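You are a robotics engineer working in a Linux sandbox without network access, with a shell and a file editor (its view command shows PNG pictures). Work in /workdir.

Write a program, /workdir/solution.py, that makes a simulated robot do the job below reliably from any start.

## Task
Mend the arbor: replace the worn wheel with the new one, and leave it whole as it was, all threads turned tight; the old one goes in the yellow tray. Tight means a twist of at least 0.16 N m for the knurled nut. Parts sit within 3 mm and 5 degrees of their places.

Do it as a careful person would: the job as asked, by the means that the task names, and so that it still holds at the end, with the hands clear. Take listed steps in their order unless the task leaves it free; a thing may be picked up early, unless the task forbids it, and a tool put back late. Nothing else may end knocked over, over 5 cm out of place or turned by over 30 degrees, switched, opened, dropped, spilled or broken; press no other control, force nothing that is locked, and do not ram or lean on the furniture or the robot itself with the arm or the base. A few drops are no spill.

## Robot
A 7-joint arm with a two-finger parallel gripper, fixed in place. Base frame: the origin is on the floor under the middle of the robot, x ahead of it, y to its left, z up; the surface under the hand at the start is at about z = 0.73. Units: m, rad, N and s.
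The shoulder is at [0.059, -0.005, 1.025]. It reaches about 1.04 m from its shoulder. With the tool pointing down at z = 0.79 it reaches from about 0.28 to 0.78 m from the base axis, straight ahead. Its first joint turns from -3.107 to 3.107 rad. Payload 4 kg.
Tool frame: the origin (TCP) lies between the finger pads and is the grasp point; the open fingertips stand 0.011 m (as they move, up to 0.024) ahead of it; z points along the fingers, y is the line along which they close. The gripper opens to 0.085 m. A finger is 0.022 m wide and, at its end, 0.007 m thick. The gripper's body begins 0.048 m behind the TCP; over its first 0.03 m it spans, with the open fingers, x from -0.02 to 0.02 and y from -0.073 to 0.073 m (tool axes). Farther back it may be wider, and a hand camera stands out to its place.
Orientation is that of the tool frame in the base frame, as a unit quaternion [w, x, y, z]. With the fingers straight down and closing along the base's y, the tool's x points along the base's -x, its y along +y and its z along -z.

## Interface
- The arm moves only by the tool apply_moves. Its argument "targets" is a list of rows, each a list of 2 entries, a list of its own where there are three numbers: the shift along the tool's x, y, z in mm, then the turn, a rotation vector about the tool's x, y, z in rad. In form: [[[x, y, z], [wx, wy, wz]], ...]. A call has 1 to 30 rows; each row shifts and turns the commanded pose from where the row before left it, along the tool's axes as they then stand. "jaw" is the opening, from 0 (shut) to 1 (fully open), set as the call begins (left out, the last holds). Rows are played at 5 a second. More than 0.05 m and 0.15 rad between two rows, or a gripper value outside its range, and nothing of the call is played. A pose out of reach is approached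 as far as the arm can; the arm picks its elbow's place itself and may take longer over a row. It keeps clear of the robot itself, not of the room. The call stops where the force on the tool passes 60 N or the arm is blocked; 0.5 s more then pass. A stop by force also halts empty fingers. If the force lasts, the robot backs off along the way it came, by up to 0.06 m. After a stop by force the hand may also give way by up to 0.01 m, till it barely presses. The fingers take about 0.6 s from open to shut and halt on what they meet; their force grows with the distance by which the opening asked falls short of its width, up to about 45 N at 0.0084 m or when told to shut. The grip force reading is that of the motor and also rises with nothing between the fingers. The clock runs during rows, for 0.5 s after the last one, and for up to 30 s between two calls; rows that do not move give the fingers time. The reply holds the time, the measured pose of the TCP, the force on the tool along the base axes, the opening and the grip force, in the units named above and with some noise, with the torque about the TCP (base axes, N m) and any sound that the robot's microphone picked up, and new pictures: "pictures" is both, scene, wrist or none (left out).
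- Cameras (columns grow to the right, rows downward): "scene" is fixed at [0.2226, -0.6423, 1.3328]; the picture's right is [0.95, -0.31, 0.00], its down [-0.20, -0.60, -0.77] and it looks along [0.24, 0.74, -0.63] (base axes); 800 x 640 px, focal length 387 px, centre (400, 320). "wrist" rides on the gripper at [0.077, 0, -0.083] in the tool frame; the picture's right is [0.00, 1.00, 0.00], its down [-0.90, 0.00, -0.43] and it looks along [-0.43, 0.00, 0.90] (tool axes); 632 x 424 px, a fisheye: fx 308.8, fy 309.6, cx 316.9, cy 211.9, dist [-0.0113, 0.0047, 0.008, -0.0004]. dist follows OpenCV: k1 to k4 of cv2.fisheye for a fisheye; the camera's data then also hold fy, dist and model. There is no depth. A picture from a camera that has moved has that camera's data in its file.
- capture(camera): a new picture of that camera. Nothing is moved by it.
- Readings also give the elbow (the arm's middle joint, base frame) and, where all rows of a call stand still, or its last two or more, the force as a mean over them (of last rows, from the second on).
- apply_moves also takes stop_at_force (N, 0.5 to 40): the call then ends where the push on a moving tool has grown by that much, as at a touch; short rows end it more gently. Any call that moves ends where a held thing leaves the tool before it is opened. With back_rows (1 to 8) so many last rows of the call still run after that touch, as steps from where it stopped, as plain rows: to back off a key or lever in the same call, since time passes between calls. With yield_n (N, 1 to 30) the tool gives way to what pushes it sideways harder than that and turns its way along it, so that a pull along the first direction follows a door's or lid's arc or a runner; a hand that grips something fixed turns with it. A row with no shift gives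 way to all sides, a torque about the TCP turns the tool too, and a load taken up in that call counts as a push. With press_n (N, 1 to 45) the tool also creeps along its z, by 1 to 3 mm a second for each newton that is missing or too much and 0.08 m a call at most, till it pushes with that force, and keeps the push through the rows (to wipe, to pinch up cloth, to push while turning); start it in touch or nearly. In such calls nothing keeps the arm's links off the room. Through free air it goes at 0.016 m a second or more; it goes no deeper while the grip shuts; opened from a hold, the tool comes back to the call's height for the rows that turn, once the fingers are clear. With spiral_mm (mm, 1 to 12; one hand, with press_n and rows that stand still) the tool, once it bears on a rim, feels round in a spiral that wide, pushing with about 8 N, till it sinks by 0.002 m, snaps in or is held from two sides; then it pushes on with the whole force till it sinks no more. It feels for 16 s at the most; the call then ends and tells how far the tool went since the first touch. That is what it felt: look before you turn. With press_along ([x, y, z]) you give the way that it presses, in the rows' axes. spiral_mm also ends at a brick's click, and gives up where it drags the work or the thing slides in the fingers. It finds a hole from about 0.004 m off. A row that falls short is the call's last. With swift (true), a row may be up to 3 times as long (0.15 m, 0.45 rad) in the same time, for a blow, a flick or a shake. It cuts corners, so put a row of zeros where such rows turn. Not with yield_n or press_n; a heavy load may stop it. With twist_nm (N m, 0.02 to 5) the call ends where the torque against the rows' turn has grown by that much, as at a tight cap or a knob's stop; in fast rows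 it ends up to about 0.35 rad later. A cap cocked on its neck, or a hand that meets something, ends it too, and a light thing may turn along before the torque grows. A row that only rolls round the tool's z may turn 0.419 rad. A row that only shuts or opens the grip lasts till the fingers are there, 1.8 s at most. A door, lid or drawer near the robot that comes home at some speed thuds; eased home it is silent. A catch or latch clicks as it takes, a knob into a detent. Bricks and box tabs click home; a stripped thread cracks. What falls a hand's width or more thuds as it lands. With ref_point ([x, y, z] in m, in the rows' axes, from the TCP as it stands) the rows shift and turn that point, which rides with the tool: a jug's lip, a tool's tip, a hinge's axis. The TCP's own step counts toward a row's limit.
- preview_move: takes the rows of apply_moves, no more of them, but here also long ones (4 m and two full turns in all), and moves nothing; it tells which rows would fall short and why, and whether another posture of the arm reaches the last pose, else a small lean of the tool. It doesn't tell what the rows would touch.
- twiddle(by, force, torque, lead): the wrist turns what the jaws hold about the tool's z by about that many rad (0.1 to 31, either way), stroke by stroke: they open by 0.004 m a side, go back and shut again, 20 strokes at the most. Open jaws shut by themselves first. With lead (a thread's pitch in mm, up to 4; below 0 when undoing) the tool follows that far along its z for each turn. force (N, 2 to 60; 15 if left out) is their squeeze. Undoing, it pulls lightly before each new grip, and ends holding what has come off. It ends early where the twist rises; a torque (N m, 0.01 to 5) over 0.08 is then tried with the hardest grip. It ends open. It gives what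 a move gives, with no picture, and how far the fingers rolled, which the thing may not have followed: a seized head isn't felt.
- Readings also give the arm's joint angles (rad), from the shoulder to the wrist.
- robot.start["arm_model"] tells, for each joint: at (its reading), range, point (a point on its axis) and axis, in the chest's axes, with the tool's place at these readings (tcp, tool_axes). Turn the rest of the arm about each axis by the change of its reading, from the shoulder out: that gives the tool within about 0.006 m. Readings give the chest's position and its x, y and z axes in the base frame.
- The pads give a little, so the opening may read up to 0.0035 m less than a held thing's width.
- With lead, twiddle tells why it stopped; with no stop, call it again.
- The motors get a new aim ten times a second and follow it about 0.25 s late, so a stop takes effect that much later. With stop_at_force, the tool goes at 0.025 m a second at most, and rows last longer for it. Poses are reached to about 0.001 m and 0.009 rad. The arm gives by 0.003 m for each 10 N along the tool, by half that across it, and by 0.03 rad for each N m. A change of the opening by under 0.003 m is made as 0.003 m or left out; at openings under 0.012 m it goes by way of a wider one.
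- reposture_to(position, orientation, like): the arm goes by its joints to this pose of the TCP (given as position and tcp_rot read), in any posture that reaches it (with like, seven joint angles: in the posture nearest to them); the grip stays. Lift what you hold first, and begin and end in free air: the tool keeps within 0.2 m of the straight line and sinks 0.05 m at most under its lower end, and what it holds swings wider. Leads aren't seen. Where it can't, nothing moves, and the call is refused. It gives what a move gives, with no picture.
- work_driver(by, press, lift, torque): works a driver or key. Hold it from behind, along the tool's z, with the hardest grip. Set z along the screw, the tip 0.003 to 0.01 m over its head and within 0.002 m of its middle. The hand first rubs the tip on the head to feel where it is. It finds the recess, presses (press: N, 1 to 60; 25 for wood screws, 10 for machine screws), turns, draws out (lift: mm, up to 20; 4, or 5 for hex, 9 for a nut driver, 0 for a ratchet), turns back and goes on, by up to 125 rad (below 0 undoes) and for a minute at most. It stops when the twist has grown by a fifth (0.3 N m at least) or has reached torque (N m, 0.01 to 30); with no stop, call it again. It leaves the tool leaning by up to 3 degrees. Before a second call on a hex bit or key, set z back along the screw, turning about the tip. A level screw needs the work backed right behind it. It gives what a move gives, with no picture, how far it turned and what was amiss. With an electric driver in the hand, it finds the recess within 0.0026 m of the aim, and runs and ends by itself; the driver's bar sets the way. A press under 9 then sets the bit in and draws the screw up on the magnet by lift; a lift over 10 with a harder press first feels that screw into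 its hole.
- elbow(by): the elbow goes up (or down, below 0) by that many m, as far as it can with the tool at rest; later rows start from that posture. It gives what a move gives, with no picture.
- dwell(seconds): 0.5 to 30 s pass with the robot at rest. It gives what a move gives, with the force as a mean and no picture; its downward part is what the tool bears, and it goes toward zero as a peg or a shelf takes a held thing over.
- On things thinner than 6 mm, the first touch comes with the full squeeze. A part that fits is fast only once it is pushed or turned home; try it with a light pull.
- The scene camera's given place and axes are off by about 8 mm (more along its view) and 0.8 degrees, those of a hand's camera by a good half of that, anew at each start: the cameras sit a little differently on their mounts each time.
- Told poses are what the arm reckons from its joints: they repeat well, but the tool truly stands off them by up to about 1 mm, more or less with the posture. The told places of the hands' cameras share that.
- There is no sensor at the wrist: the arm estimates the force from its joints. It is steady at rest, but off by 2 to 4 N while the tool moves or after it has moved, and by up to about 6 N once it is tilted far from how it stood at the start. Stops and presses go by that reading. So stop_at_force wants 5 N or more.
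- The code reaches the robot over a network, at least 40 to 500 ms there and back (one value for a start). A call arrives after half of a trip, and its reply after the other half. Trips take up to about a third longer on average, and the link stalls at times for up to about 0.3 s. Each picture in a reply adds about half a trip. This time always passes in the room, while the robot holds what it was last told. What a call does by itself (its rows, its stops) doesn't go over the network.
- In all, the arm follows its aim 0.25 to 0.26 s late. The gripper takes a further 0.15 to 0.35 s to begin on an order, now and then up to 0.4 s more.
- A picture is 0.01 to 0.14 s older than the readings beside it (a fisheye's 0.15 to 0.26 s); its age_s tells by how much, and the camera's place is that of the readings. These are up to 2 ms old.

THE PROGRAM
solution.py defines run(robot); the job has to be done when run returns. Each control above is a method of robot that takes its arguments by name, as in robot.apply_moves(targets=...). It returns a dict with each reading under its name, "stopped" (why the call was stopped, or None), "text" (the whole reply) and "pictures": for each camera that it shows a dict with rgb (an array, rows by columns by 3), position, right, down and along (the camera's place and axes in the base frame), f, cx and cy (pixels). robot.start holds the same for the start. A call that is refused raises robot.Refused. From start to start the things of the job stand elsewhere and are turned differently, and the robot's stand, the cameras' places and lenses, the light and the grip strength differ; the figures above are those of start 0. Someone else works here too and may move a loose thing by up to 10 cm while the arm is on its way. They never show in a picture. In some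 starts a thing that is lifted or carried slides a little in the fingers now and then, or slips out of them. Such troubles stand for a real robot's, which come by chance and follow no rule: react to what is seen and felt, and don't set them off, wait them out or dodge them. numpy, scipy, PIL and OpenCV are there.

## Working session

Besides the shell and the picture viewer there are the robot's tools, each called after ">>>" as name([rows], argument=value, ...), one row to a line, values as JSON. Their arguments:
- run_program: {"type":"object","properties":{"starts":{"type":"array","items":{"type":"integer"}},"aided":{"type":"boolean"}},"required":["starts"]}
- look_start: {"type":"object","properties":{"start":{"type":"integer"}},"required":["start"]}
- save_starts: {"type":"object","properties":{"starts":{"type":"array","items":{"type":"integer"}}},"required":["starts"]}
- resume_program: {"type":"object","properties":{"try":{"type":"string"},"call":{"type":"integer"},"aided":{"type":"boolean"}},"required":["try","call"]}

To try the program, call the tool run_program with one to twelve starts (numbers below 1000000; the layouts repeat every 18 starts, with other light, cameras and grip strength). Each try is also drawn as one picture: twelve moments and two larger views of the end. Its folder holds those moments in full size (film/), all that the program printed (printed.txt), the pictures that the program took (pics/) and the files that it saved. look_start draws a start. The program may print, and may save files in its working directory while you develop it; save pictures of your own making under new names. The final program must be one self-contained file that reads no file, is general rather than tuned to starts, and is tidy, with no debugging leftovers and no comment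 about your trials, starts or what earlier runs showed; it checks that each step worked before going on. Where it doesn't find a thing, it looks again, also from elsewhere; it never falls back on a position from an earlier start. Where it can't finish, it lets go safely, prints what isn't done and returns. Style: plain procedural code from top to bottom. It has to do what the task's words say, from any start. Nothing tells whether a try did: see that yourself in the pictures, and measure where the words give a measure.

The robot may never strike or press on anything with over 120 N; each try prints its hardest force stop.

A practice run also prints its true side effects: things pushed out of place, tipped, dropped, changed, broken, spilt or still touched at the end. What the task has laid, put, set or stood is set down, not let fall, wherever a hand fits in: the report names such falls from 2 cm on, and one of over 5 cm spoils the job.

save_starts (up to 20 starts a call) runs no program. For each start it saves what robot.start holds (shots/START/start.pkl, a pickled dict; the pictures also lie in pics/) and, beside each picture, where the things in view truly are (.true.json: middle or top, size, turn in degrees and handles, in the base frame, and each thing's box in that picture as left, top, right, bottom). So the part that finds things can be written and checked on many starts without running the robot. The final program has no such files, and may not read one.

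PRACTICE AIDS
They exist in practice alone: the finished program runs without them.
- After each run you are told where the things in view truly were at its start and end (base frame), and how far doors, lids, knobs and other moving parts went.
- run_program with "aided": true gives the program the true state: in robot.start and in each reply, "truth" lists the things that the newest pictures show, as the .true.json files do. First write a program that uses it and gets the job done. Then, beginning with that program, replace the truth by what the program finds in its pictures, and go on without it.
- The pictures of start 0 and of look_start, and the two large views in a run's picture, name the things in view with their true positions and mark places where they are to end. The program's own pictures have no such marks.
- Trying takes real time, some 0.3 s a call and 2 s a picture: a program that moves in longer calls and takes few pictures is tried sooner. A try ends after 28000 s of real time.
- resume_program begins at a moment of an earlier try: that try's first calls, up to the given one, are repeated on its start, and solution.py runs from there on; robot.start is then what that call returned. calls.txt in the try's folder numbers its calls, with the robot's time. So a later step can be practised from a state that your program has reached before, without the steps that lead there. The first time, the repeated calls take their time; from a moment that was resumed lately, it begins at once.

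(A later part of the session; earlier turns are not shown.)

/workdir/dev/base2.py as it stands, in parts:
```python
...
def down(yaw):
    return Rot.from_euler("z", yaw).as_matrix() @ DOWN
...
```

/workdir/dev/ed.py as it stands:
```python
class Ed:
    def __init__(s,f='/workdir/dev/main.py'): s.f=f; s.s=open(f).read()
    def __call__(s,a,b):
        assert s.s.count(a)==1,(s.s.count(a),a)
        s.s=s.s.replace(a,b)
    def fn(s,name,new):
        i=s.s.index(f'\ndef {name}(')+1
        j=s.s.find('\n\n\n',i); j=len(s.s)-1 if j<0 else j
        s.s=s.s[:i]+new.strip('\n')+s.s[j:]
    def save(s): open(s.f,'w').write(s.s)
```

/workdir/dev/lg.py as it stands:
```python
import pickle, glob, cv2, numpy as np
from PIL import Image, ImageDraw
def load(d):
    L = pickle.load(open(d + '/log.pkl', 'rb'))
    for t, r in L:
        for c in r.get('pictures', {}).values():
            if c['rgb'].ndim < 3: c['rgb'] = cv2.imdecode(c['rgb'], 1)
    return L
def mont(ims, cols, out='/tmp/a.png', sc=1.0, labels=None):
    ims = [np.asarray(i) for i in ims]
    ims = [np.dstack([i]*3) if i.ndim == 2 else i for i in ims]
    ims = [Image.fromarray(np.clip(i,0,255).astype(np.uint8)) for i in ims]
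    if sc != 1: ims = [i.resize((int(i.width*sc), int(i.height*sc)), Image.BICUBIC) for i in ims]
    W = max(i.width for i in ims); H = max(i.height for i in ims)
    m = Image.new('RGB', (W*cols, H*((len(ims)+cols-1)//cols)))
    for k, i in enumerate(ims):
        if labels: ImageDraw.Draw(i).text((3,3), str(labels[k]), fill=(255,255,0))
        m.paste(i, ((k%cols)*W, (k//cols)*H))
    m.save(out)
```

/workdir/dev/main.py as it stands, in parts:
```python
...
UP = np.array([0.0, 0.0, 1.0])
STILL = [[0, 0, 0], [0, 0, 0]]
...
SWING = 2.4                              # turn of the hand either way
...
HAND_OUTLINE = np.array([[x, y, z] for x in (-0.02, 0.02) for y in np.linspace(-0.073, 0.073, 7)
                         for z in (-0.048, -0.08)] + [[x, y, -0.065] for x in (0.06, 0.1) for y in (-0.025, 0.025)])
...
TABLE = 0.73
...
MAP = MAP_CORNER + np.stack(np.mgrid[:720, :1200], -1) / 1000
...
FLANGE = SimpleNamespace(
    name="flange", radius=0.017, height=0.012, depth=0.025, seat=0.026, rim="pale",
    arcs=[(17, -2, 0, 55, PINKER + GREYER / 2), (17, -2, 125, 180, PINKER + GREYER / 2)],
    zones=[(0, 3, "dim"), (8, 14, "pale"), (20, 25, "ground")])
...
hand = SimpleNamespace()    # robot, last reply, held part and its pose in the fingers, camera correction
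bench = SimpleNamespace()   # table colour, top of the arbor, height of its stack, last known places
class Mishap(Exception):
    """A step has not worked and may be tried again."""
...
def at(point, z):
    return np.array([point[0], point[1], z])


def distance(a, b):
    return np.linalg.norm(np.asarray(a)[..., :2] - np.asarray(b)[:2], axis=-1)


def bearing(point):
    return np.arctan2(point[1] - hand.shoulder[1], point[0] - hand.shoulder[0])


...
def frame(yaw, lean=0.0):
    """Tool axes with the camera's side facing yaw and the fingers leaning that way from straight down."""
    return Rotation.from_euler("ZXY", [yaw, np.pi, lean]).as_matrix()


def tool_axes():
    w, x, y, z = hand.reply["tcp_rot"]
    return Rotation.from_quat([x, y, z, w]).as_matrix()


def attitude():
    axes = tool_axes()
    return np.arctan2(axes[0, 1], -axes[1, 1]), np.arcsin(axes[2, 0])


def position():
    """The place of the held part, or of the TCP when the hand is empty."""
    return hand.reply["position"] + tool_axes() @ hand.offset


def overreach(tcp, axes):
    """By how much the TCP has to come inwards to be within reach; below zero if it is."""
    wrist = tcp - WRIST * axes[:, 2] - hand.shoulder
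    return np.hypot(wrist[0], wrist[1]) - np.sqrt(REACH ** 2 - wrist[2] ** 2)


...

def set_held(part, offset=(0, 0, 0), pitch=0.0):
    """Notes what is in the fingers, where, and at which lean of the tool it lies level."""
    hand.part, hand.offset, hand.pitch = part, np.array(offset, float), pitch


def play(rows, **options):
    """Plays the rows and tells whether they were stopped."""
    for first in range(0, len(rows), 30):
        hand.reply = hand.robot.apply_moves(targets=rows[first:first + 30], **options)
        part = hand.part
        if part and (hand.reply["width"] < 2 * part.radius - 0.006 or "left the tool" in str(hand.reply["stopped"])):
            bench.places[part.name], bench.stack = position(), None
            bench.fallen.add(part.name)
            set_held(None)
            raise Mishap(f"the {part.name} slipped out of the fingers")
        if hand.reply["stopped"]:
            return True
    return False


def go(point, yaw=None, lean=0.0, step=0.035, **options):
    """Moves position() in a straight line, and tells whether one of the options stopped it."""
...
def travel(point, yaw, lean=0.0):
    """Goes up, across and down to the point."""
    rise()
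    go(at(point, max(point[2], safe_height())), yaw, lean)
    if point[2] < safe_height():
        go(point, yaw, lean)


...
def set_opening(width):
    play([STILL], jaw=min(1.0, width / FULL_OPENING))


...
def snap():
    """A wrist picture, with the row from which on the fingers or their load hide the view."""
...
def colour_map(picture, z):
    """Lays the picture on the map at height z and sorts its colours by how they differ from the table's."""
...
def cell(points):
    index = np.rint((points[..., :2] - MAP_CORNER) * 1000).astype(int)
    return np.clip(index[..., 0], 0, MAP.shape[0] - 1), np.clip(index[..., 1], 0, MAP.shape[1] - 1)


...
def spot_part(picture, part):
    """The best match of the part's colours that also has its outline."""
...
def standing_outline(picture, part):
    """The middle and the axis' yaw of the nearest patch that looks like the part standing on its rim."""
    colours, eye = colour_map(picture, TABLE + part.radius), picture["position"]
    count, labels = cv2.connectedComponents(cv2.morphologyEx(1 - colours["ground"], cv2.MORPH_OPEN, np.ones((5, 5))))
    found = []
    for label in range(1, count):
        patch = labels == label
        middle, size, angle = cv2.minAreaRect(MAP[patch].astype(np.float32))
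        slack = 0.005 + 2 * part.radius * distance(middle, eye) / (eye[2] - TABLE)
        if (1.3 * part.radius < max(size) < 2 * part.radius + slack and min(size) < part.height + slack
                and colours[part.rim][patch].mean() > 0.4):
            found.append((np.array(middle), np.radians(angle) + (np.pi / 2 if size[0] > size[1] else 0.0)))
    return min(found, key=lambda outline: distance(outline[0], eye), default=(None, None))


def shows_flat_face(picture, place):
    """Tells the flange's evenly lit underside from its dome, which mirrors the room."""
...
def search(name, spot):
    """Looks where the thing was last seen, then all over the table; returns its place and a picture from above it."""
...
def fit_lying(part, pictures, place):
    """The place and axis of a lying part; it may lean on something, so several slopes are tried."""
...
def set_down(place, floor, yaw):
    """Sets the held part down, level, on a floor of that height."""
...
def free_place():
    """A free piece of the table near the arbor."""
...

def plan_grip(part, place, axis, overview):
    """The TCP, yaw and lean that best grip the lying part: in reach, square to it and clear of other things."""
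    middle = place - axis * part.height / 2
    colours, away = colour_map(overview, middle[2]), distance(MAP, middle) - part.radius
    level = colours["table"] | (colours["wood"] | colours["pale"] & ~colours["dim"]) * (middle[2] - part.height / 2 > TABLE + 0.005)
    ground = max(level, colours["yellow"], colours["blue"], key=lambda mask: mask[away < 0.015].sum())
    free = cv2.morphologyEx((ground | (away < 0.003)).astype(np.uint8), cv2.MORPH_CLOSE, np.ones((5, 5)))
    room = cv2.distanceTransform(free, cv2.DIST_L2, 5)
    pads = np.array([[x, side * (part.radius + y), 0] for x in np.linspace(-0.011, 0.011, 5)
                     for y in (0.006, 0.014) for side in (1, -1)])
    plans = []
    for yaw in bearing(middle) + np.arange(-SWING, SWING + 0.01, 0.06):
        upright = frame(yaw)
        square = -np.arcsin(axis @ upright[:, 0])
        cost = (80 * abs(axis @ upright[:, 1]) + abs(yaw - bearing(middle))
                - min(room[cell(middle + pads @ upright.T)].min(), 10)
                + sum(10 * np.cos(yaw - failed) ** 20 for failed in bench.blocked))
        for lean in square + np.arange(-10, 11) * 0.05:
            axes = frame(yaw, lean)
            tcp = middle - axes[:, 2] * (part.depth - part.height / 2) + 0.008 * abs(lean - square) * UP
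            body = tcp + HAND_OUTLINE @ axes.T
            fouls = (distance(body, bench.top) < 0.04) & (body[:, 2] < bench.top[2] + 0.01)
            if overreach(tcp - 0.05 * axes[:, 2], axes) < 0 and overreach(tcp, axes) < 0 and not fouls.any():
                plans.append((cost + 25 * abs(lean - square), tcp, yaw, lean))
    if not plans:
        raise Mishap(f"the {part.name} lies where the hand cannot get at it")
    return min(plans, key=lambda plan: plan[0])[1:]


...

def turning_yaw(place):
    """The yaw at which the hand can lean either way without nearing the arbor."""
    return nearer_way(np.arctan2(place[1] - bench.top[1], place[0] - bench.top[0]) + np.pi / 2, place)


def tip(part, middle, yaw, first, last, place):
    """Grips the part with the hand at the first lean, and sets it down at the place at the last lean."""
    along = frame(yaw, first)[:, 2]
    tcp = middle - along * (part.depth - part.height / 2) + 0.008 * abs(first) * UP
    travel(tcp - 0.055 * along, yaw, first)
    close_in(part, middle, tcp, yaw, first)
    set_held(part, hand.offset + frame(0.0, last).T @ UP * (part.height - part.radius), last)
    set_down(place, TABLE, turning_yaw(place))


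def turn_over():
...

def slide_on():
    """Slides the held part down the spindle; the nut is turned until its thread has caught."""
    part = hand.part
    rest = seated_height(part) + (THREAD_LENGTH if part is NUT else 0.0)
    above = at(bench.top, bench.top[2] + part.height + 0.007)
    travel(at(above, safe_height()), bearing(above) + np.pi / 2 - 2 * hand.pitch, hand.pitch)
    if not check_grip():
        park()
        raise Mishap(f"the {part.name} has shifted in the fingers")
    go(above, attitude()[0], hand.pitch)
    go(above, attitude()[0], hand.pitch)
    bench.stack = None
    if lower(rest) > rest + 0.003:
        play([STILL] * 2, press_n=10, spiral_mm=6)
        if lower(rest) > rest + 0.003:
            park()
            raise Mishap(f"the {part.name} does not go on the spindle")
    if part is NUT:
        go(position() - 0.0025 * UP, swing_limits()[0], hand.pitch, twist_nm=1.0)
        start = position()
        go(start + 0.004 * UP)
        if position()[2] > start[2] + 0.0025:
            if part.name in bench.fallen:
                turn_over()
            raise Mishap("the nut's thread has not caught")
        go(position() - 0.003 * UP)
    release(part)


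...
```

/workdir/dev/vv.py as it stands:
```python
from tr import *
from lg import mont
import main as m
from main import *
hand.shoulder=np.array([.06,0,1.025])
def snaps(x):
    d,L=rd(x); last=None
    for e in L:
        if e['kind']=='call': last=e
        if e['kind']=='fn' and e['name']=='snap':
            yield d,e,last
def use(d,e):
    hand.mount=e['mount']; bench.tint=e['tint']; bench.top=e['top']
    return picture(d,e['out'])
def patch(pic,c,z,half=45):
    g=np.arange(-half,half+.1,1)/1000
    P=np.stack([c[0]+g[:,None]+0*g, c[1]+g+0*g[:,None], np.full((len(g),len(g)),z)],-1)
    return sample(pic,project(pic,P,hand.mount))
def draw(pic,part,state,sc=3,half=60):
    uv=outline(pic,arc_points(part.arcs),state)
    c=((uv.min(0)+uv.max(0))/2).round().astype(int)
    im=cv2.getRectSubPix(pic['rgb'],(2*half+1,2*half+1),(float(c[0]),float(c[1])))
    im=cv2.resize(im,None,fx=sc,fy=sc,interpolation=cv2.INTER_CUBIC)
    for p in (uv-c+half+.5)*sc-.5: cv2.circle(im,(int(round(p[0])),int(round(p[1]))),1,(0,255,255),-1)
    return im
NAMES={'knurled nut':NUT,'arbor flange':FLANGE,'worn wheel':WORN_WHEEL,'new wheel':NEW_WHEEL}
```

```bash
cd /workdir/dev; python3 tr.py 020_start1023 338 345 | cut -c1-260;  python3 tr.py 020_start1023 338 380 | grep -E "plan_grip|standing"; python3 tr.py 020_start2007 285 335 | grep -E "plan_grip|standing|slipped"; echo; python3 tr.py 020_start1022 130 165 | cut -c1-220; echo;  python3 tr.py 020_start2003 150 180 | cut -c1-220; python3 tr.py 020_start2003 255 265 | cut -c1-220
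```

```text
338 633s run>put_on>put_on>pick_up>close_in>set_opening x1 {'jaw': 0.471} p[0.4892, -0.0287, 0.8022] F[-0.0, -1.0, -2.0] Tz-0.08 w0.0404 
339 636s run>put_on>put_on>pick_up>close_in>go x13 {'stop_at_force': 7} p[0.4892, -0.0282, 0.7579] F[-0.0, -0.0, -1.0] Tz0.07 w0.0404 
340 637s ut_on>put_on>pick_up>close_in>grip>set_opening x1 {'jaw': 0.0} p[0.4893, -0.0283, 0.758] F[-0.0, -0.0, -1.0] Tz0.09 w0.0276 
341 639s run>put_on>put_on>pick_up>go x3  p[0.4891, -0.028, 0.8029] F[-0.0, -1.0, -1.0] Tz-0.09 w0.0 stopped in row 3: the held thing left the tool; the commanded pose is 
   !! put_on: the nut slipped out of the fingers
342 640s t_on>put_on>is_on_spindle>stack_height>rise>go x4  p[0.4894, -0.0278, 0.901] F[0.0, -1.0, -2.0] Tz-0.11 w0.0 
343 642s >put_on>is_on_spindle>stack_height>set_opening x1 {'jaw': 0.212} p[0.4894, -0.0278, 0.9008] F[0.0, -1.0, -2.0] Tz-0.11 w0.018 
344 643s on>put_on>is_on_spindle>stack_height>travel>go x6  p[0.6497, -0.0433, 0.9008] F[-1.0, 0.0, -1.0] Tz-0.13 w0.018 
345 646s _on>put_on>is_on_spindle>stack_height>lower>go x22 {'stop_at_force': 7} p[0.6495, -0.043, 0.8739] F[-1.0, 0.0, 2.0] Tz0.08 w0.018 stopped in row 12: the force on the tool changed by as much as was ask
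   standing_outline [array([ 0.48729408, -0.02917648]), np.float64(1.8157745566483467)]
   standing_outline [array([ 0.48729408, -0.02917648]), np.float64(1.8157745566483467)]
   plan_grip [array([ 0.60413102, -0.04725052,  0.76169425]), np.float64(-0.08643696952453818), np.float64(0.0)]
   plan_grip [array([ 0.60391913, -0.04671391,  0.75789877]), np.float64(-0.08549118402720655), np.float64(0.0)]
   !! put_on: the nut slipped out of the fingers
   standing_outline [array([ 0.60262001, -0.04584   ]), np.float64(1.7126934279026558)]
   standing_outline [array([ 0.60262001, -0.04584   ]), np.float64(1.7126934279026558)]

130 273s run>put_on>pick_up>close_in>go x13 {'stop_at_force': 7} p[0.4215, -0.1097, 0.7554] F[0.0, 1.0, -1.0] Tz-0.01 w0.0459 
131 275s run>put_on>pick_up>close_in>grip>set_opening x1 {'jaw': 0.0} p[0.4216, -0.1099, 0.7557] F[0.0, 1.0, -1.0] Tz-0.02 w0.034 
132 276s run>put_on>pick_up>go x3  p[0.4214, -0.1091, 0.8004] F[1.0, 0.0, -1.0] Tz-0.23 w0.034 
133 278s ut_on>turn_over>free_place>look>travel>rise>go x4  p[0.4214, -0.1094, 0.9018] F[0.0, -1.0, -1.0] Tz-0.25 w0.034 
134 279s run>put_on>turn_over>free_place>look>travel>go x5  p[0.3225, -0.0232, 0.9012] F[-1.0, -1.0, -2.0] Tz-0.22 w0.034 
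135 SNAP run>put_on>turn_over>free_place>look>snap new wh[0.524, 0.208, 0.747]/0 arbor [0.323, -0.023, 0.881]/0 knurle[0.423, 0.021, 0.737]/0 worn w[0.626, -0.216, 0.742]/0
136 282s run>put_on>turn_over>park>set_down>travel>go x8  p[0.4183, 0.1784, 0.9003] F[2.0, -1.0, -3.0] Tz-0.03 w0.034 
137 284s run>put_on>turn_over>park>set_down>travel>go x4  p[0.4185, 0.1763, 0.8004] F[1.0, -2.0, -3.0] Tz-0.11 w0.034 
138 288s run>put_on>turn_over>park>set_down>lower>go x21 {'stop_at_force': 7} p[0.4192, 0.1762, 0.7554] F[1.0, -0.0, 0.0] Tz-0.1 w0.034 stopped in row 18: the force on the tool changed by as much as was ask
139 289s on>turn_over>park>set_down>release>set_opening x1 {'jaw': 0.529} p[0.4192, 0.1761, 0.7554] F[2.0, -0.0, -0.0] Tz-0.09 w0.0449 
140 291s run>put_on>turn_over>park>set_down>rise>go x6  p[0.4194, 0.1758, 0.901] F[0.0, 1.0, -2.0] Tz-0.09 w0.0449 
   set_down None
141 293s run>put_on>turn_over>tip>travel>go x6  p[0.453, 0.1953, 0.9006] F[0.0, -2.0, -0.0] Tz-0.16 w0.0449 
142 294s run>put_on>turn_over>tip>travel>go x4  p[0.4524, 0.1947, 0.804] F[2.0, -2.0, -1.0] Tz-0.23 w0.0449 
143 295s run>put_on>turn_over>tip>close_in>go x2  p[0.4481, 0.1931, 0.7948] F[1.0, -1.0, -1.0] Tz-0.09 w0.0449 
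144 296s run>put_on>turn_over>tip>close_in>set_opening x1 {'jaw': 0.541} p[0.4482, 0.1932, 0.795] F[1.0, -1.0, -1.0] Tz-0.08 w0.0449 
145 300s run>put_on>turn_over>tip>close_in>go x13 {'stop_at_force': 7} p[0.4271, 0.1813, 0.7554] F[1.0, -3.0, -1.0] Tz-0.22 w0.0449 
146 302s put_on>turn_over>tip>close_in>grip>set_opening x1 {'jaw': 0.0} p[0.4281, 0.1811, 0.7563] F[0.0, -2.0, -2.0] Tz-0.28 w0.034 
147 303s n>put_on>turn_over>tip>set_down>travel>rise>go x6  p[0.4268, 0.1813, 0.9092] F[0.0, -1.0, -3.0] Tz-0.26 w0.034 
148 306s run>put_on>turn_over>tip>set_down>travel>go x13  p[0.4076, 0.1706, 0.9111] F[1.0, -0.0, -5.0] Tz-0.05 w0.034 
149 310s run>put_on>turn_over>tip>set_down>travel>go x5  p[0.4071, 0.1698, 0.891] F[-1.0, 0.0, -3.0] Tz-0.17 w0.034 
150 312s run>put_on>turn_over>tip>set_down>lower>go x30 {'stop_at_force': 7} p[0.4086, 0.1708, 0.8898] F[0.0, 0.0, -3.0] Tz-0.07 w0.034 
151 313s run>put_on>turn_over>tip>set_down>lower>go x18 {'stop_at_force': 7} p[0.4098, 0.1713, 0.8875] F[-1.0, -0.0, -3.0] Tz-0.14 w0.034 
   !! set_down: something is in the way of the flange
   !! tip: something is in the way of the flange
152 314s >pick_up>find_lying>search>look>travel>rise>go x4  p[0.4107, 0.1718, 0.8883] F[0.0, -0.0, -2.0] Tz-0.08 w0.034 
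153 316s ut_on>pick_up>find_lying>search>look>travel>go x7  p[0.3628, 0.0186, 0.9449] F[1.0, -0.0, -0.0] Tz-0.12 w0.0337 
154 SNAP run>put_on>pick_up>find_lying>search>look>snap new wh[0.524, 0.208, 0.747]/0 arbor [0.365, 0.018, 0.922]/32 knurle[0.423, 0.021, 0.737]/0 worn w[0.626, -0.216, 0.742]/0
   fit nut n1 [0.4231, 0.0224, 0.7474, 0.0015, -0.004] q1.00
   spot_part [0.423 0.022]
   fit nut n1 [0.4231, 0.0224, 0.7474, 0.0015, -0.004] q1.00
   plan_grip [array([0.4230952 , 0.02235374, 0.76023954]), np.float64(0.06176116687186902), np.float64(0.0)]
155 318s run>put_on>pick_up>travel>go x3  p[0.4258, 0.0215, 0.9133] F[0.0, 0.0, -2.0] Tz-0.01 w0.0337 
156 320s run>put_on>pick_up>travel>go x4  p[0.4247, 0.023, 0.841] F[1.0, 1.0, -3.0] Tz-0.08 w0.0337 
157 SNAP run>put_on>pick_up>snap new wh[0.524, 0.208, 0.747]/0 arbor [0.427, 0.023, 0.818]/32 knurle[0.423, 0.021, 0.737]/0 worn w[0.626, -0.216, 0.742]/0
   fit nut n2 [0.4229, 0.0223, 0.7465, 0.0043, 0.0017] q1.00
   plan_grip [array([0.42288398, 0.02225673, 0.75931661]), np.float64(0.06153070964532006), np.float64(0.0)]
158 321s run>put_on>pick_up>close_in>go x2  p[0.4255, 0.0224, 0.8298] F[0.0, 1.0, -2.0] Tz-0.03 w0.0337 
159 322s run>put_on>pick_up>close_in>set_opening x1 {'jaw': 0.471} p[0.4255, 0.0218, 0.8298] F[-1.0, 0.0, -1.0] Tz-0.02 w0.0403 
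160 326s run>put_on>pick_up>close_in>go x13 {'stop_at_force': 7} p[0.4258, 0.0223, 0.7842] F[1.0, -2.0, -3.0] Tz0.07 w0.0403 
161 327s run>put_on>pick_up>close_in>grip>set_opening x1 {'jaw': 0.0} p[0.4258, 0.0222, 0.7843] F[1.0, -2.0, -4.0] Tz0.08 w0.0 
162 329s t_on>put_on>is_on_spindle>stack_height>rise>go x5  p[0.4259, 0.0225, 0.9011] F[1.0, 0.0, -3.0] Tz-0.21 w0.0 
163 330s >put_on>is_on_spindle>stack_height>set_opening x1 {'jaw': 0.212} p[0.4259, 0.0226, 0.9009] F[1.0, 0.0, -3.0] Tz-0.21 w0.0182 
164 332s on>put_on>is_on_spindle>stack_height>travel>go x5  p[0.5432, -0.0424, 0.9001] F[-1.0, 0.0, -2.0] Tz-0.09 w0.0182 
165 337s _on>put_on>is_on_spindle>stack_height>lower>go x21 {'stop_at_force': 7} p[0.5431, -0.0424, 0.8463] F[2.0, -1.0, -2.0] Tz-0.13 w0.0182 stopped in row 21: the force on the tool changed by as much as was ask

150 322s _up>turn_over>tip>set_down>release>set_opening x1 {'jaw': 0.529} p[0.5116, -0.017, 0.7571] F[0.0, -2.0, -1.0] Tz0.02 w0.0451 
151 324s >put_on>pick_up>turn_over>tip>set_down>rise>go x6  p[0.5114, -0.0174, 0.901] F[-2.0, -3.0, -2.0] Tz0.05 w0.0451 
   set_down None
   tip None
152 326s run>put_on>pick_up>turn_over>tip>travel>go x9  p[0.5229, -0.0337, 0.9017] F[-1.0, -1.0, -1.0] Tz-0.14 w0.0451 
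153 328s run>put_on>pick_up>turn_over>tip>travel>go x4  p[0.523, -0.0338, 0.8203] F[1.0, 0.0, -2.0] Tz0.19 w0.0451 
154 329s run>put_on>pick_up>turn_over>tip>close_in>go x2  p[0.5231, -0.0339, 0.8108] F[-1.0, 1.0, -2.0] Tz0.08 w0.0451 
155 330s _on>pick_up>turn_over>tip>close_in>set_opening x1 {'jaw': 0.541} p[0.523, -0.0338, 0.8108] F[-0.0, 0.0, -2.0] Tz0.07 w0.0451 
156 333s run>put_on>pick_up>turn_over>tip>close_in>go x13 {'stop_at_force': 7} p[0.5227, -0.0339, 0.7667] F[-1.0, -2.0, -1.0] Tz-0.01 w0.0451 
157 335s ick_up>turn_over>tip>close_in>grip>set_opening x1 {'jaw': 0.0} p[0.5229, -0.0338, 0.7671] F[-0.0, -2.0, 0.0] Tz-0.01 w0.0336 
158 337s >pick_up>turn_over>tip>set_down>travel>rise>go x6  p[0.5235, -0.0348, 0.9126] F[0.0, -0.0, -2.0] Tz0.04 w0.0329 
159 339s ut_on>pick_up>turn_over>tip>set_down>travel>go x7  p[0.5144, -0.0209, 0.9064] F[-1.0, -0.0, -1.0] Tz0.1 w0.0329 
160 340s ut_on>pick_up>turn_over>tip>set_down>travel>go x4  p[0.5151, -0.0224, 0.8061] F[0.0, -3.0, -2.0] Tz0.11 w0.0329 
161 345s put_on>pick_up>turn_over>tip>set_down>lower>go x21 {'stop_at_force': 7} p[0.5152, -0.0223, 0.7595] F[0.0, -1.0, -1.0] Tz-0.04 w0.0329 stopped in row 19: the force on the tool changed by as much as was ask
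162 346s _up>turn_over>tip>set_down>release>set_opening x1 {'jaw': 0.529} p[0.5152, -0.0221, 0.7595] F[0.0, -1.0, -0.0] Tz-0.03 w0.0449 
163 348s >put_on>pick_up>turn_over>tip>set_down>rise>go x6  p[0.5142, -0.0221, 0.901] F[-2.0, -1.0, 0.0] Tz0.05 w0.0449 
   set_down None
   tip None
164 350s _on>pick_up>find_lying>search>look>set_opening x1 {'jaw': 1.0} p[0.5141, -0.0221, 0.9009] F[-2.0, -1.0, 0.0] Tz0.05 w0.0848 
165 353s ut_on>pick_up>find_lying>search>look>travel>go x11  p[0.4631, 0.0428, 0.9308] F[1.0, 0.0, -2.0] Tz0.06 w0.0848 
166 SNAP run>put_on>pick_up>find_lying>search>look>snap new wh[0.55, 0.191, 0.747]/0 arbor [0.525, -0.037, 0.736]/0 knurle[0.508, 0.047, 0.737]/0 worn w[0.622, -0.144, 0.742]/0
   fit nut n1 [0.509, 0.0469, 0.7488, -0.0008, -0.0009] q1.00
   spot_part [0.509 0.047]
   fit nut n1 [0.509, 0.0469, 0.7488, -0.0008, -0.0009] q1.00
   plan_grip [array([0.50900912, 0.04687327, 0.76163368]), np.float64(0.1039929450844885), np.float64(0.0)]
167 355s run>put_on>pick_up>travel>go x3  p[0.5099, 0.0469, 0.9] F[1.0, -1.0, -0.0] Tz-0.12 w0.0848 
168 356s run>put_on>pick_up>travel>go x4  p[0.5087, 0.0465, 0.8166] F[1.0, -0.0, -1.0] Tz-0.1 w0.0848 
169 SNAP run>put_on>pick_up>snap new wh[0.55, 0.191, 0.747]/0 arbor [0.525, -0.037, 0.736]/0 knurle[0.508, 0.047, 0.737]/0 worn w[0.622, -0.144, 0.742]/0
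   fit nut n2 [0.5087, 0.047, 0.7454, -0.0013, -0.0011] q1.00
   plan_grip [array([0.50870232, 0.04695388, 0.75823079]), np.float64(0.10424118473942261), np.float64(0.0)]
170 358s run>put_on>pick_up>close_in>go x2  p[0.5088, 0.0471, 0.8038] F[-0.0, 0.0, -1.0] Tz-0.14 w0.0848 
171 360s run>put_on>pick_up>close_in>set_opening x1 {'jaw': 0.471} p[0.5089, 0.0471, 0.8041] F[-0.0, 0.0, -1.0] Tz-0.13 w0.04 
172 363s run>put_on>pick_up>close_in>go x13 {'stop_at_force': 7} p[0.509, 0.047, 0.7584] F[0.0, 0.0, -1.0] Tz0.15 w0.04 
173 364s run>put_on>pick_up>close_in>grip>set_opening x1 {'jaw': 0.0} p[0.509, 0.0468, 0.7586] F[0.0, 0.0, -1.0] Tz0.14 w0.0271 
174 366s run>put_on>pick_up>go x3  p[0.5086, 0.0472, 0.8032] F[-0.0, -1.0, -2.0] Tz0.02 w0.0173 
175 366s t_on>put_on>is_on_spindle>stack_height>rise>go x4  p[0.5087, 0.0473, 0.8042] F[0.0, 0.0, 0.0] Tz-0.09 w0.0 stopped in row 1: the held thing left the tool; the commanded pose is 
   !! stack_height: the arm was stopped on its way
   !! put_on: the arm was stopped on its way
176 368s t_on>put_on>is_on_spindle>stack_height>rise>go x4  p[0.5089, 0.0469, 0.9013] F[1.0, -0.0, -1.0] Tz-0.2 w0.0 
177 369s >put_on>is_on_spindle>stack_height>set_opening x1 {'jaw': 0.212} p[0.5085, 0.0473, 0.9008] F[-1.0, 0.0, -1.0] Tz-0.1 w0.018 
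178 371s on>put_on>is_on_spindle>stack_height>travel>go x6  p[0.6663, 0.064, 0.901] F[1.0, -2.0, -2.0] Tz-0.01 w0.018 
179 376s _on>put_on>is_on_spindle>stack_height>lower>go x22 {'stop_at_force': 7} p[0.6664, 0.0635, 0.8461] F[-1.0, 0.0, 0.0] Tz0.05 w0.018 stopped in row 21: the force on the tool changed by as much as was ask
180 377s un>put_on>put_on>is_on_spindle>stack_height>go x2  p[0.6664, 0.0633, 0.8496] F[-2.0, -2.0, -1.0] Tz0.05 w0.018 
   stack_height 0.8219
255 502s n>pick_up>find_lying>free_place>look>travel>go x11  p[0.4638, 0.0422, 0.9008] F[-1.0, -1.0, -2.0] Tz-0.04 w0.0852 
256 SNAP put_on>pick_up>find_lying>free_place>look>snap new wh[0.667, 0.064, 0.83]/0 arbor [0.666, 0.065, 0.844]/0 knurle[0.604, 0.085, 0.744]/90 worn w[0.622, -0.144, 0.742]/0
257 504s ut_on>pick_up>find_lying>search>look>travel>go x2  p[0.4644, 0.0431, 0.9304] F[-0.0, -0.0, -1.0] Tz0.11 w0.0852 
258 SNAP _on>put_on>pick_up>find_lying>search>look>snap new wh[0.667, 0.064, 0.83]/0 arbor [0.666, 0.065, 0.844]/0 knurle[0.604, 0.085, 0.744]/90 worn w[0.622, -0.144, 0.742]/0
   standing_outline [array([0.60538471, 0.08557693]), np.float64(1.4464413512741916)]
259 506s ut_on>pick_up>find_lying>search>look>travel>go x4  p[0.5616, 0.078, 0.9306] F[-1.0, -1.0, -1.0] Tz-0.07 w0.0852 
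260 SNAP _on>put_on>pick_up>find_lying>search>look>snap new wh[0.667, 0.064, 0.83]/0 arbor [0.666, 0.065, 0.844]/0 knurle[0.604, 0.085, 0.744]/90 worn w[0.622, -0.144, 0.742]/0
   standing_outline [array([0.6047228 , 0.08455835]), np.float64(1.3633002583610623)]
   standing_outline [array([0.6047228 , 0.08455835]), np.float64(1.3633002583610623)]
261 509s put_on>put_on>pick_up>find_lying>tip>travel>go x11  p[0.6049, 0.0837, 0.9014] F[-0.0, -1.0, -1.0] Tz-0.08 w0.0852 
262 510s put_on>put_on>pick_up>find_lying>tip>travel>go x4  p[0.6144, 0.0847, 0.8457] F[-1.0, -5.0, 37.0] Tz0.07 w0.084 
263 512s t_on>put_on>pick_up>find_lying>tip>close_in>go x3  p[0.6104, 0.0906, 0.8378] F[-9.0, 2.0, 7.0] Tz0.0 w0.084 stopped in row 3: the force on the tool passed its limit at 73 N (the 
   !! tip: the arm was stopped on its way
   !! put_on: the arm was stopped on its way
   stack_height 0.8499
264 513s >pick_up>find_lying>search>look>travel>rise>go x3  p[0.6143, 0.0874, 0.8972] F[-1.0, -0.0, -1.0] Tz0.08 w0.0852 
265 516s ut_on>pick_up>find_lying>search>look>travel>go x11  p[0.5611, 0.077, 0.9311] F[1.0, 0.0, 0.0] Tz-0.01 w0.0852 
```

```bash
cd /workdir/dev; cat > /tmp/e.py <<'EOF'
import sys; sys.path.insert(0,'/workdir/dev')
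from ed import Ed
r=Ed()
r.fn('set_held','''
def set_held(part, offset=(0, 0, 0), pitch=0.0):
    """Notes what is in the fingers, where, and at which lean of the tool it is to be set down."""
    hand.part, hand.offset, hand.pitch, hand.width = part, np.array(offset, float), pitch, hand.reply["width"]
''')
r.fn('play','''
def play(rows, **options):
    """Plays the rows and tells whether they were stopped."""
    for first in range(0, len(rows), 30):
        hand.reply = hand.robot.apply_moves(targets=rows[first:first + 30], **options)
        part = hand.part
        if part and (hand.reply["width"] < hand.width - 0.0025 or "left the tool" in str(hand.reply["stopped"])):
            hand.reply = hand.robot.apply_moves(targets=[STILL] * 4, jaw=0.0)
            bench.places[part.name], bench.stack = position(), None
            bench.fallen.add(part.name)
            set_held(part if hand.reply["width"] > 0.008 else None, hand.offset * (hand.reply["width"] > 0.008), hand.pitch)
            raise Mishap(f"the {part.name} slipped")
        if hand.reply["stopped"]:
            return True
    return False
''')
r('''            set_held(part if hand.reply["width"] > 0.008 else None, hand.offset * (hand.reply["width"] > 0.008), hand.pitch)
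            raise Mishap(f"the {part.name} slipped")
''','''            hand.width = hand.reply["width"]
            if hand.width < 0.008:
                set_held(None)
            raise Mishap(f"the {part.name} slipped " + ("in" if hand.part else "out of") + " the fingers")
''')
r.fn('grip','''
def grip(part, width=None):
    set_opening(0.0)
    if abs(hand.reply["width"] - ((width or 2 * part.radius) - 0.001)) > 0.003:
        set_opening(2 * part.radius + 0.014)
        raise Mishap(f"the fingers did not close on the {part.name}")
''')
r('''    """The middle and the axis' yaw of the nearest patch that looks like the part standing on its rim."""''',
  '''    """The middle and the axis of the nearest patch that looks like the part standing on its rim."""''')
r('''            found.append((np.array(middle), np.radians(angle) + (np.pi / 2 if size[0] > size[1] else 0.0)))''',
  '''            found.append((np.array(middle), frame(np.radians(angle))[:, 1 if size[0] > size[1] else 0]))''')
r.fn('park','''
def turning_yaw(place):
    """The yaw at which the hand can lean far either way, clear of the arbor and of the robot itself."""
    def room(yaw):
        arm = at(place, 0.0) + np.outer(np.linspace(-0.26, 0.18, 12), frame(yaw)[:, 0])
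        reach = distance(arm, hand.shoulder)
        return min(distance(arm, bench.top).min(), reach.min() - 0.2, 0.82 - reach.max(), 0.14)

    return max(bearing(place) + np.linspace(-2, 2, 41), key=lambda yaw: room(yaw) - 0.002 * abs(yaw - bearing(place)))


def park(place=None):
    place = free_place() if place is None else place
    set_down(place, TABLE, turning_yaw(place) if abs(hand.pitch) > 0.25 else bearing(place))
''')
i=r.s.index('def plan_grip'); j=r.s.index('def slide_on')
r.s=r.s[:i]+'''def grip_point(part, middle, yaw, lean, square=0.0):
    """Where the TCP grips the part; a hand that is not square to it stays a little higher."""
    return middle - frame(yaw, lean)[:, 2] * (part.depth - part.height / 2) + 0.008 * abs(lean - square) * UP


def plan_grip(part, middle, axis, overview):
    """The TCP, yaw and lean that best grip the part: in reach, square to it and clear of other things."""
    colours, away = colour_map(overview, middle[2]), distance(MAP, middle) - part.radius
    raised = middle[2] - part.height / 2 > TABLE + 0.005
    level = colours["table"] | (colours["wood"] | colours["pale"] & ~colours["dim"]) * raised
    ground = max(level, colours["yellow"], colours["blue"], key=lambda mask: mask[away < 0.015].sum())
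    free = cv2.morphologyEx((ground | (away < 0.003)).astype(np.uint8), cv2.MORPH_CLOSE, np.ones((5, 5)))
    room = cv2.distanceTransform(free, cv2.DIST_L2, 5)
    pads = np.array([[x, side * (part.radius + y), 0] for x in np.linspace(-0.011, 0.011, 5)
                     for y in (0.006, 0.014) for side in (1, -1)])
    plans = []
    for yaw in bearing(middle) + np.arange(-SWING, SWING + 0.01, 0.06):
        upright = frame(yaw)
        square, askew = -np.arcsin(axis @ upright[:, 0]), abs(axis @ upright[:, 1])
        if axis[2] < 0.5:
            square, askew = 0.0, min(askew, abs(axis @ upright[:, 0]) + 0.06)
        cost = (80 * askew + abs(yaw - bearing(middle)) - min(room[cell(middle + pads @ upright.T)].min(), 10)
                + sum(10 * np.cos(yaw - failed) ** 20 for failed in bench.blocked))
        for lean in square + np.arange(-10, 11) * 0.05:
            tcp, axes = grip_point(part, middle, yaw, lean, square), frame(yaw, lean)
            body = tcp + HAND_OUTLINE @ axes.T
            fouls = (distance(body, bench.top) < 0.04) & (body[:, 2] < bench.top[2] + 0.01)
            if overreach(tcp - 0.05 * axes[:, 2], axes) < 0 and overreach(tcp, axes) < 0 and not fouls.any():
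                plans.append((cost + 25 * abs(lean - square), tcp, yaw, lean))
    if not plans:
        raise Mishap(f"the {part.name} lies where the hand cannot get at it")
    return min(plans, key=lambda plan: plan[0])[1:]


def close_in(part, place, tcp, yaw, lean, width=None):
    """Comes in along the fingers and grips the part, which is at that place."""
    back = -0.045 * frame(yaw, lean)[:, 2]
    set_opening(2 * part.radius + 0.012)
    go(tcp + back, yaw, lean)
    for _ in range(2):
        if not go(tcp, yaw, lean, step=0.004, stop_at_force=7):
            break
    if position()[2] > tcp[2] + 0.003:
        bench.blocked.append(yaw)
        go(tcp + back, yaw, lean)
        raise Mishap(f"the fingers do not get round the {part.name}")
    grip(part, width)
    bench.blocked.clear()
    set_held(part, tool_axes().T @ (place - position()) * [1, 0, 1])


def tip(part, middle, yaw, lean, by, place, width=None):
    """Grips the part and sets it down at the place, on its rim, with the hand's lean changed by that much."""
    tcp = grip_point(part, middle, yaw, lean)
    travel(tcp - 0.055 * frame(yaw, lean)[:, 2], yaw, lean)
    close_in(part, middle, tcp, yaw, lean, width)
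    set_held(part, hand.offset + frame(0.0, lean + by).T @ UP * (part.height - part.radius), lean + by)
    park(place)


def turn_over():
    """Turns the held part over on the table: on to its rim, and from there on to its other face."""
    part, place = hand.part, free_place()
    park(place)
    tip(part, at(bench.places[part.name], TABLE + part.height / 2), turning_yaw(place), -0.55, 1.55, place)
    tip(part, at(place, TABLE + part.radius), turning_yaw(place), 0.0, 0.8, place)


def lay_flat(part):
    """Tips over a part that stands on its rim; if it can be had only by its faces, it is first stood in the open."""
    place = free_place()
    for _ in range(2):
        overview = search(part.name, lambda picture: standing_outline(picture, part)[0])[1]
        found, axis = standing_outline(overview, part)
        middle = at(found, TABLE + part.radius)
        _, yaw, lean = plan_grip(part, middle, axis, overview)
        if abs(axis @ frame(yaw)[:, 1]) < 0.7:
            return tip(part, middle, yaw, lean, 0.8 if lean < 0.25 else -0.8, place)
        tip(part, middle, yaw, lean, -lean, place, width=part.height)


def pick_up(part):
    """Finds the part wherever it lies, takes a second look from just above it and grips it."""
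    try:
        found, overview = search(part.name, lambda picture: spot_part(picture, part))
    except Mishap:
        if part.name not in bench.fallen:
            raise
        lay_flat(part)
        found, overview = search(part.name, lambda picture: spot_part(picture, part))
    pictures, place = [overview], at(found, TABLE + 0.004 + part.height)
    for _ in range(4):
        place, axis = fit_lying(part, pictures, place)
        tcp, yaw, lean = plan_grip(part, place - axis * part.height / 2, axis, overview)
        if len(pictures) > 1 and np.abs(np.subtract(attitude(), (yaw, lean))).max() < 0.3:
            break
        travel(tcp - 0.055 * frame(yaw, lean)[:, 2], yaw, lean)
        pictures.append(snap())
    close_in(part, place, tcp, yaw, lean)
    axis = tool_axes().T @ axis
    hand.pitch = np.arctan2(axis[0], -axis[2])
    go(position() - 0.045 * tool_axes()[:, 2])
    if part is FLANGE and part.name in bench.fallen and shows_flat_face(pictures[-1], place):
        turn_over()
        raise Mishap("the flange lay upside down")


'''+r.s[j:]
r.save()
EOF
python3 /tmp/e.py; python3 - <<'EOF'
import sys; sys.path.insert(0,'/workdir/dev')
from vv import *
print(frame(0.3)[:,0], frame(0.3)[:,1], frame(0.3,0.5)[:,2])
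EOF
python3 tr.py 020_start1012 118 140 | cut -c1-200 | grep -v "^[0-9]* [0-9]*s"; python3 tr.py 020_start1044 135 157 | cut -c1-220;  python3 tr.py 020_start1023 148 160 | cut -c1-220
```

```text
[0.95533649 0.29552021 0.        ] [ 2.95520207e-01 -9.55336489e-01  1.22464680e-16] [ 0.45801271  0.14167993 -0.87758256]
   stack_height 0.8222
   take_off None
122 SNAP run>stow_worn_wheel>search>look>snap new wh[0.778, 0.06, 0.746]/18 arbor [0.524, -0.183, 0.736]/0 knurle[0.526, -0.101, 0.737]/0 worn w[0.701, -0.359, 0.742]/0
   tray_outline [array([ 0.70146763, -0.3585816 ]), np.float64(-0.0554986792205967), np.True_]
   fit worn wheel n1 [0.7016, -0.3581, 0.7517, -0.0026, 0.001] q0.99
   spot_part [ 0.701 -0.358]
   tray_outline [array([ 0.70146763, -0.3585816 ]), np.float64(-0.0554986792205967), np.True_]
   stow_worn_wheel None
124 SNAP run>put_on>pick_up>find_lying>search>look>snap new wh[0.778, 0.06, 0.746]/18 arbor [0.524, -0.183, 0.736]/0 knurle[0.526, -0.101, 0.737]/0 worn w[0.701, -0.359, 0.742]/0
   fit flange n1 [0.5251, -0.1815, 0.7459, -0.0, 0.0] q1.00
   spot_part [ 0.525 -0.182]
   fit flange n1 [0.5251, -0.1815, 0.7459, -0.0, 0.0] q1.00
   plan_grip [array([ 0.52513696, -0.18153828,  0.75891064]), np.float64(-0.3720349255850478), np.float64(-3.0814879110195774e-33)]
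127 SNAP run>put_on>pick_up>snap new wh[0.778, 0.06, 0.746]/18 arbor [0.505, -0.259, 0.736]/0 knurle[0.526, -0.101, 0.737]/0 worn w[0.701, -0.359, 0.742]/0
   fit flange n2 [0.5251, -0.1815, 0.7458, -0.0, 0.0] q0.00
130 SNAP run>put_on>pick_up>find_lying>search>look>snap new wh[0.778, 0.06, 0.746]/18 arbor [0.499, -0.278, 0.736]/0 knurle[0.526, -0.101, 0.737]/0 worn w[0.701, -0.359, 0.742]/0
   fit nut n1 [0.5275, -0.1011, 0.7477, 0.001, 0.0014] q1.00
   spot_part [ 0.528 -0.101]
   fit nut n1 [0.5275, -0.1011, 0.7477, 0.001, 0.0014] q1.00
   plan_grip [array([ 0.52750826, -0.10108705,  0.76053507]), np.float64(-0.2129027138207075), np.float64(-1.5407439555097887e-33)]
133 SNAP run>put_on>pick_up>snap new wh[0.778, 0.06, 0.746]/18 arbor [0.499, -0.278, 0.736]/0 knurle[0.526, -0.101, 0.737]/0 worn w[0.701, -0.359, 0.742]/0
   fit nut n2 [0.5273, -0.1009, 0.7443, 0.0004, -0.0008] q1.00
   plan_grip [array([ 0.52726531, -0.10088011,  0.75708227]), np.float64(-0.21258704473584725), np.float64(-1.5407439555097887e-33)]
135 SNAP run>put_on>pick_up>snap new wh[0.49, 0.233, 0.747]/0 arbor [0.425, 0.094, 0.736]/0 knurle[0.41, 0.014, 0.737]/0 worn w[0.511, -0.232, 0.742]/0
   fit flange n2 [0.4255, 0.0928, 0.7424, 0.0011, 0.0] q0.97
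   plan_grip [array([0.42550913, 0.09282995, 0.75540131]), np.float64(0.2486504727490253), np.float64(0.0)]
136 283s run>put_on>pick_up>close_in>go x2  p[0.4244, 0.0931, 0.8002] F[1.0, -1.0, 0.0] Tz-0.14 w0.0851 
137 284s run>put_on>pick_up>close_in>set_opening x1 {'jaw': 0.541} p[0.4245, 0.0931, 0.8003] F[0.0, -1.0, 0.0] Tz-0.14 w0.0464 
138 288s run>put_on>pick_up>close_in>go x13 {'stop_at_force': 7} p[0.4259, 0.0934, 0.7561] F[1.0, -0.0, 1.0] Tz-0.12 w0.0464 
139 289s run>put_on>pick_up>close_in>grip>set_opening x1 {'jaw': 0.0} p[0.4261, 0.0934, 0.7564] F[1.0, -0.0, 1.0] Tz-0.11 w0.0337 
140 290s run>put_on>pick_up>go x3  p[0.4261, 0.0932, 0.8012] F[-1.0, 1.0, -2.0] Tz-0.2 w0.0337 
141 292s ut_on>turn_over>free_place>look>travel>rise>go x4  p[0.4254, 0.0935, 0.9016] F[-0.0, 0.0, -3.0] Tz-0.09 w0.0337 
142 294s run>put_on>turn_over>free_place>look>travel>go x5  p[0.3486, 0.0108, 0.9028] F[0.0, 2.0, -1.0] Tz-0.09 w0.0337 
143 SNAP run>put_on>turn_over>free_place>look>snap new wh[0.49, 0.233, 0.747]/0 arbor [0.348, 0.011, 0.882]/0 knurle[0.41, 0.014, 0.737]/0 worn w[0.511, -0.232, 0.742]/0
144 296s run>put_on>turn_over>park>set_down>travel>go x4  p[0.3967, -0.0686, 0.9027] F[-1.0, 1.0, -2.0] Tz-0.11 w0.0337 
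145 297s run>put_on>turn_over>park>set_down>travel>go x4  p[0.3958, -0.0669, 0.8007] F[-1.0, 0.0, -2.0] Tz-0.13 w0.0337 
146 301s run>put_on>turn_over>park>set_down>lower>go x20 {'stop_at_force': 7} p[0.396, -0.0673, 0.7565] F[-1.0, 2.0, 0.0] Tz-0.15 w0.0337 stopped in row 17: the force on the tool changed by as much as was ask
147 302s on>turn_over>park>set_down>release>set_opening x1 {'jaw': 0.529} p[0.3961, -0.0674, 0.7565] F[-0.0, 2.0, -0.0] Tz-0.15 w0.0452 
148 304s run>put_on>turn_over>park>set_down>rise>go x6  p[0.3969, -0.0677, 0.9003] F[-1.0, 0.0, -1.0] Tz-0.16 w0.0452 
   set_down None
149 307s run>put_on>turn_over>tip>travel>go x9  p[0.4124, -0.1016, 0.9006] F[0.0, 2.0, 1.0] Tz0.2 w0.0452 
150 308s run>put_on>turn_over>tip>travel>go x4  p[0.4124, -0.1014, 0.8033] F[-0.0, 1.0, 1.0] Tz0.05 w0.0452 
151 309s run>put_on>turn_over>tip>close_in>go x2  p[0.4101, -0.0969, 0.7947] F[0.0, -0.0, 1.0] Tz0.14 w0.0452 
152 310s run>put_on>turn_over>tip>close_in>set_opening x1 {'jaw': 0.541} p[0.4102, -0.097, 0.7949] F[0.0, -0.0, 1.0] Tz0.13 w0.0452 
153 314s run>put_on>turn_over>tip>close_in>go x13 {'stop_at_force': 7} p[0.3998, -0.0752, 0.7572] F[1.0, -0.0, -1.0] Tz0.02 w0.0452 
154 316s put_on>turn_over>tip>close_in>grip>set_opening x1 {'jaw': 0.0} p[0.4025, -0.0787, 0.7623] F[0.0, 0.0, -1.0] Tz0.0 w0.0 stopped in row 1: the held thing left the tool; the commanded pose is 
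155 317s put_on>turn_over>tip>close_in>grip>set_opening x1 {'jaw': 0.565} p[0.4022, -0.0788, 0.7625] F[0.0, 0.0, -1.0] Tz0.1 w0.0484 
   !! tip: the fingers did not close on the flange
156 319s >put_on>pick_up>find_lying>search>look>rise>go x5  p[0.4022, -0.0781, 0.9005] F[0.0, -1.0, -2.0] Tz-0.12 w0.0484 
157 320s _on>pick_up>find_lying>search>look>set_opening x1 {'jaw': 1.0} p[0.4022, -0.0783, 0.9003] F[-0.0, -0.0, -2.0] Tz-0.04 w0.0851 
148 309s run>put_on>turn_over>park>set_down>travel>go x3  p[0.4901, -0.0321, 0.9042] F[-1.0, 1.0, -0.0] Tz0.04 w0.0272 
149 311s run>put_on>turn_over>park>set_down>travel>go x4  p[0.4899, -0.0321, 0.8022] F[1.0, -0.0, 1.0] Tz0.07 w0.0272 
150 315s run>put_on>turn_over>park>set_down>lower>go x20 {'stop_at_force': 7} p[0.4904, -0.0321, 0.7582] F[0.0, -0.0, 1.0] Tz0.12 w0.0272 stopped in row 17: the force on the tool changed by as much as was ask
151 316s on>turn_over>park>set_down>release>set_opening x1 {'jaw': 0.459} p[0.4905, -0.0322, 0.7582] F[0.0, -1.0, 1.0] Tz0.13 w0.0392 
152 318s run>put_on>turn_over>park>set_down>rise>go x6  p[0.4895, -0.0321, 0.9008] F[-2.0, 0.0, -2.0] Tz-0.15 w0.0392 
   set_down None
153 322s run>put_on>turn_over>tip>travel>go x14  p[0.4876, -0.0711, 0.9001] F[-3.0, 2.0, 1.0] Tz-0.08 w0.0392 
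154 323s run>put_on>turn_over>tip>travel>go x4  p[0.4879, -0.0709, 0.8048] F[-0.0, 1.0, 1.0] Tz-0.03 w0.0392 
155 324s run>put_on>turn_over>tip>close_in>go x2  p[0.4879, -0.0664, 0.7971] F[-2.0, -2.0, 3.0] Tz-0.09 w0.0392 
156 325s run>put_on>turn_over>tip>close_in>set_opening x1 {'jaw': 0.471} p[0.4879, -0.0665, 0.7971] F[-2.0, -2.0, 3.0] Tz-0.1 w0.0392 
157 329s run>put_on>turn_over>tip>close_in>go x13 {'stop_at_force': 7} p[0.4896, -0.0422, 0.758] F[-1.0, -1.0, 3.0] Tz-0.05 w0.0392 
158 330s put_on>turn_over>tip>close_in>grip>set_opening x1 {'jaw': 0.0} p[0.4896, -0.0421, 0.758] F[-2.0, -1.0, 3.0] Tz-0.06 w0.0 
159 331s put_on>turn_over>tip>close_in>grip>set_opening x1 {'jaw': 0.494} p[0.4896, -0.0421, 0.758] F[-2.0, -0.0, 3.0] Tz-0.06 w0.0423 
   !! tip: the fingers did not close on the nut
160 333s t_on>put_on>is_on_spindle>stack_height>rise>go x6  p[0.489, -0.0415, 0.9009] F[-2.0, -0.0, 1.0] Tz-0.15 w0.0423 
```

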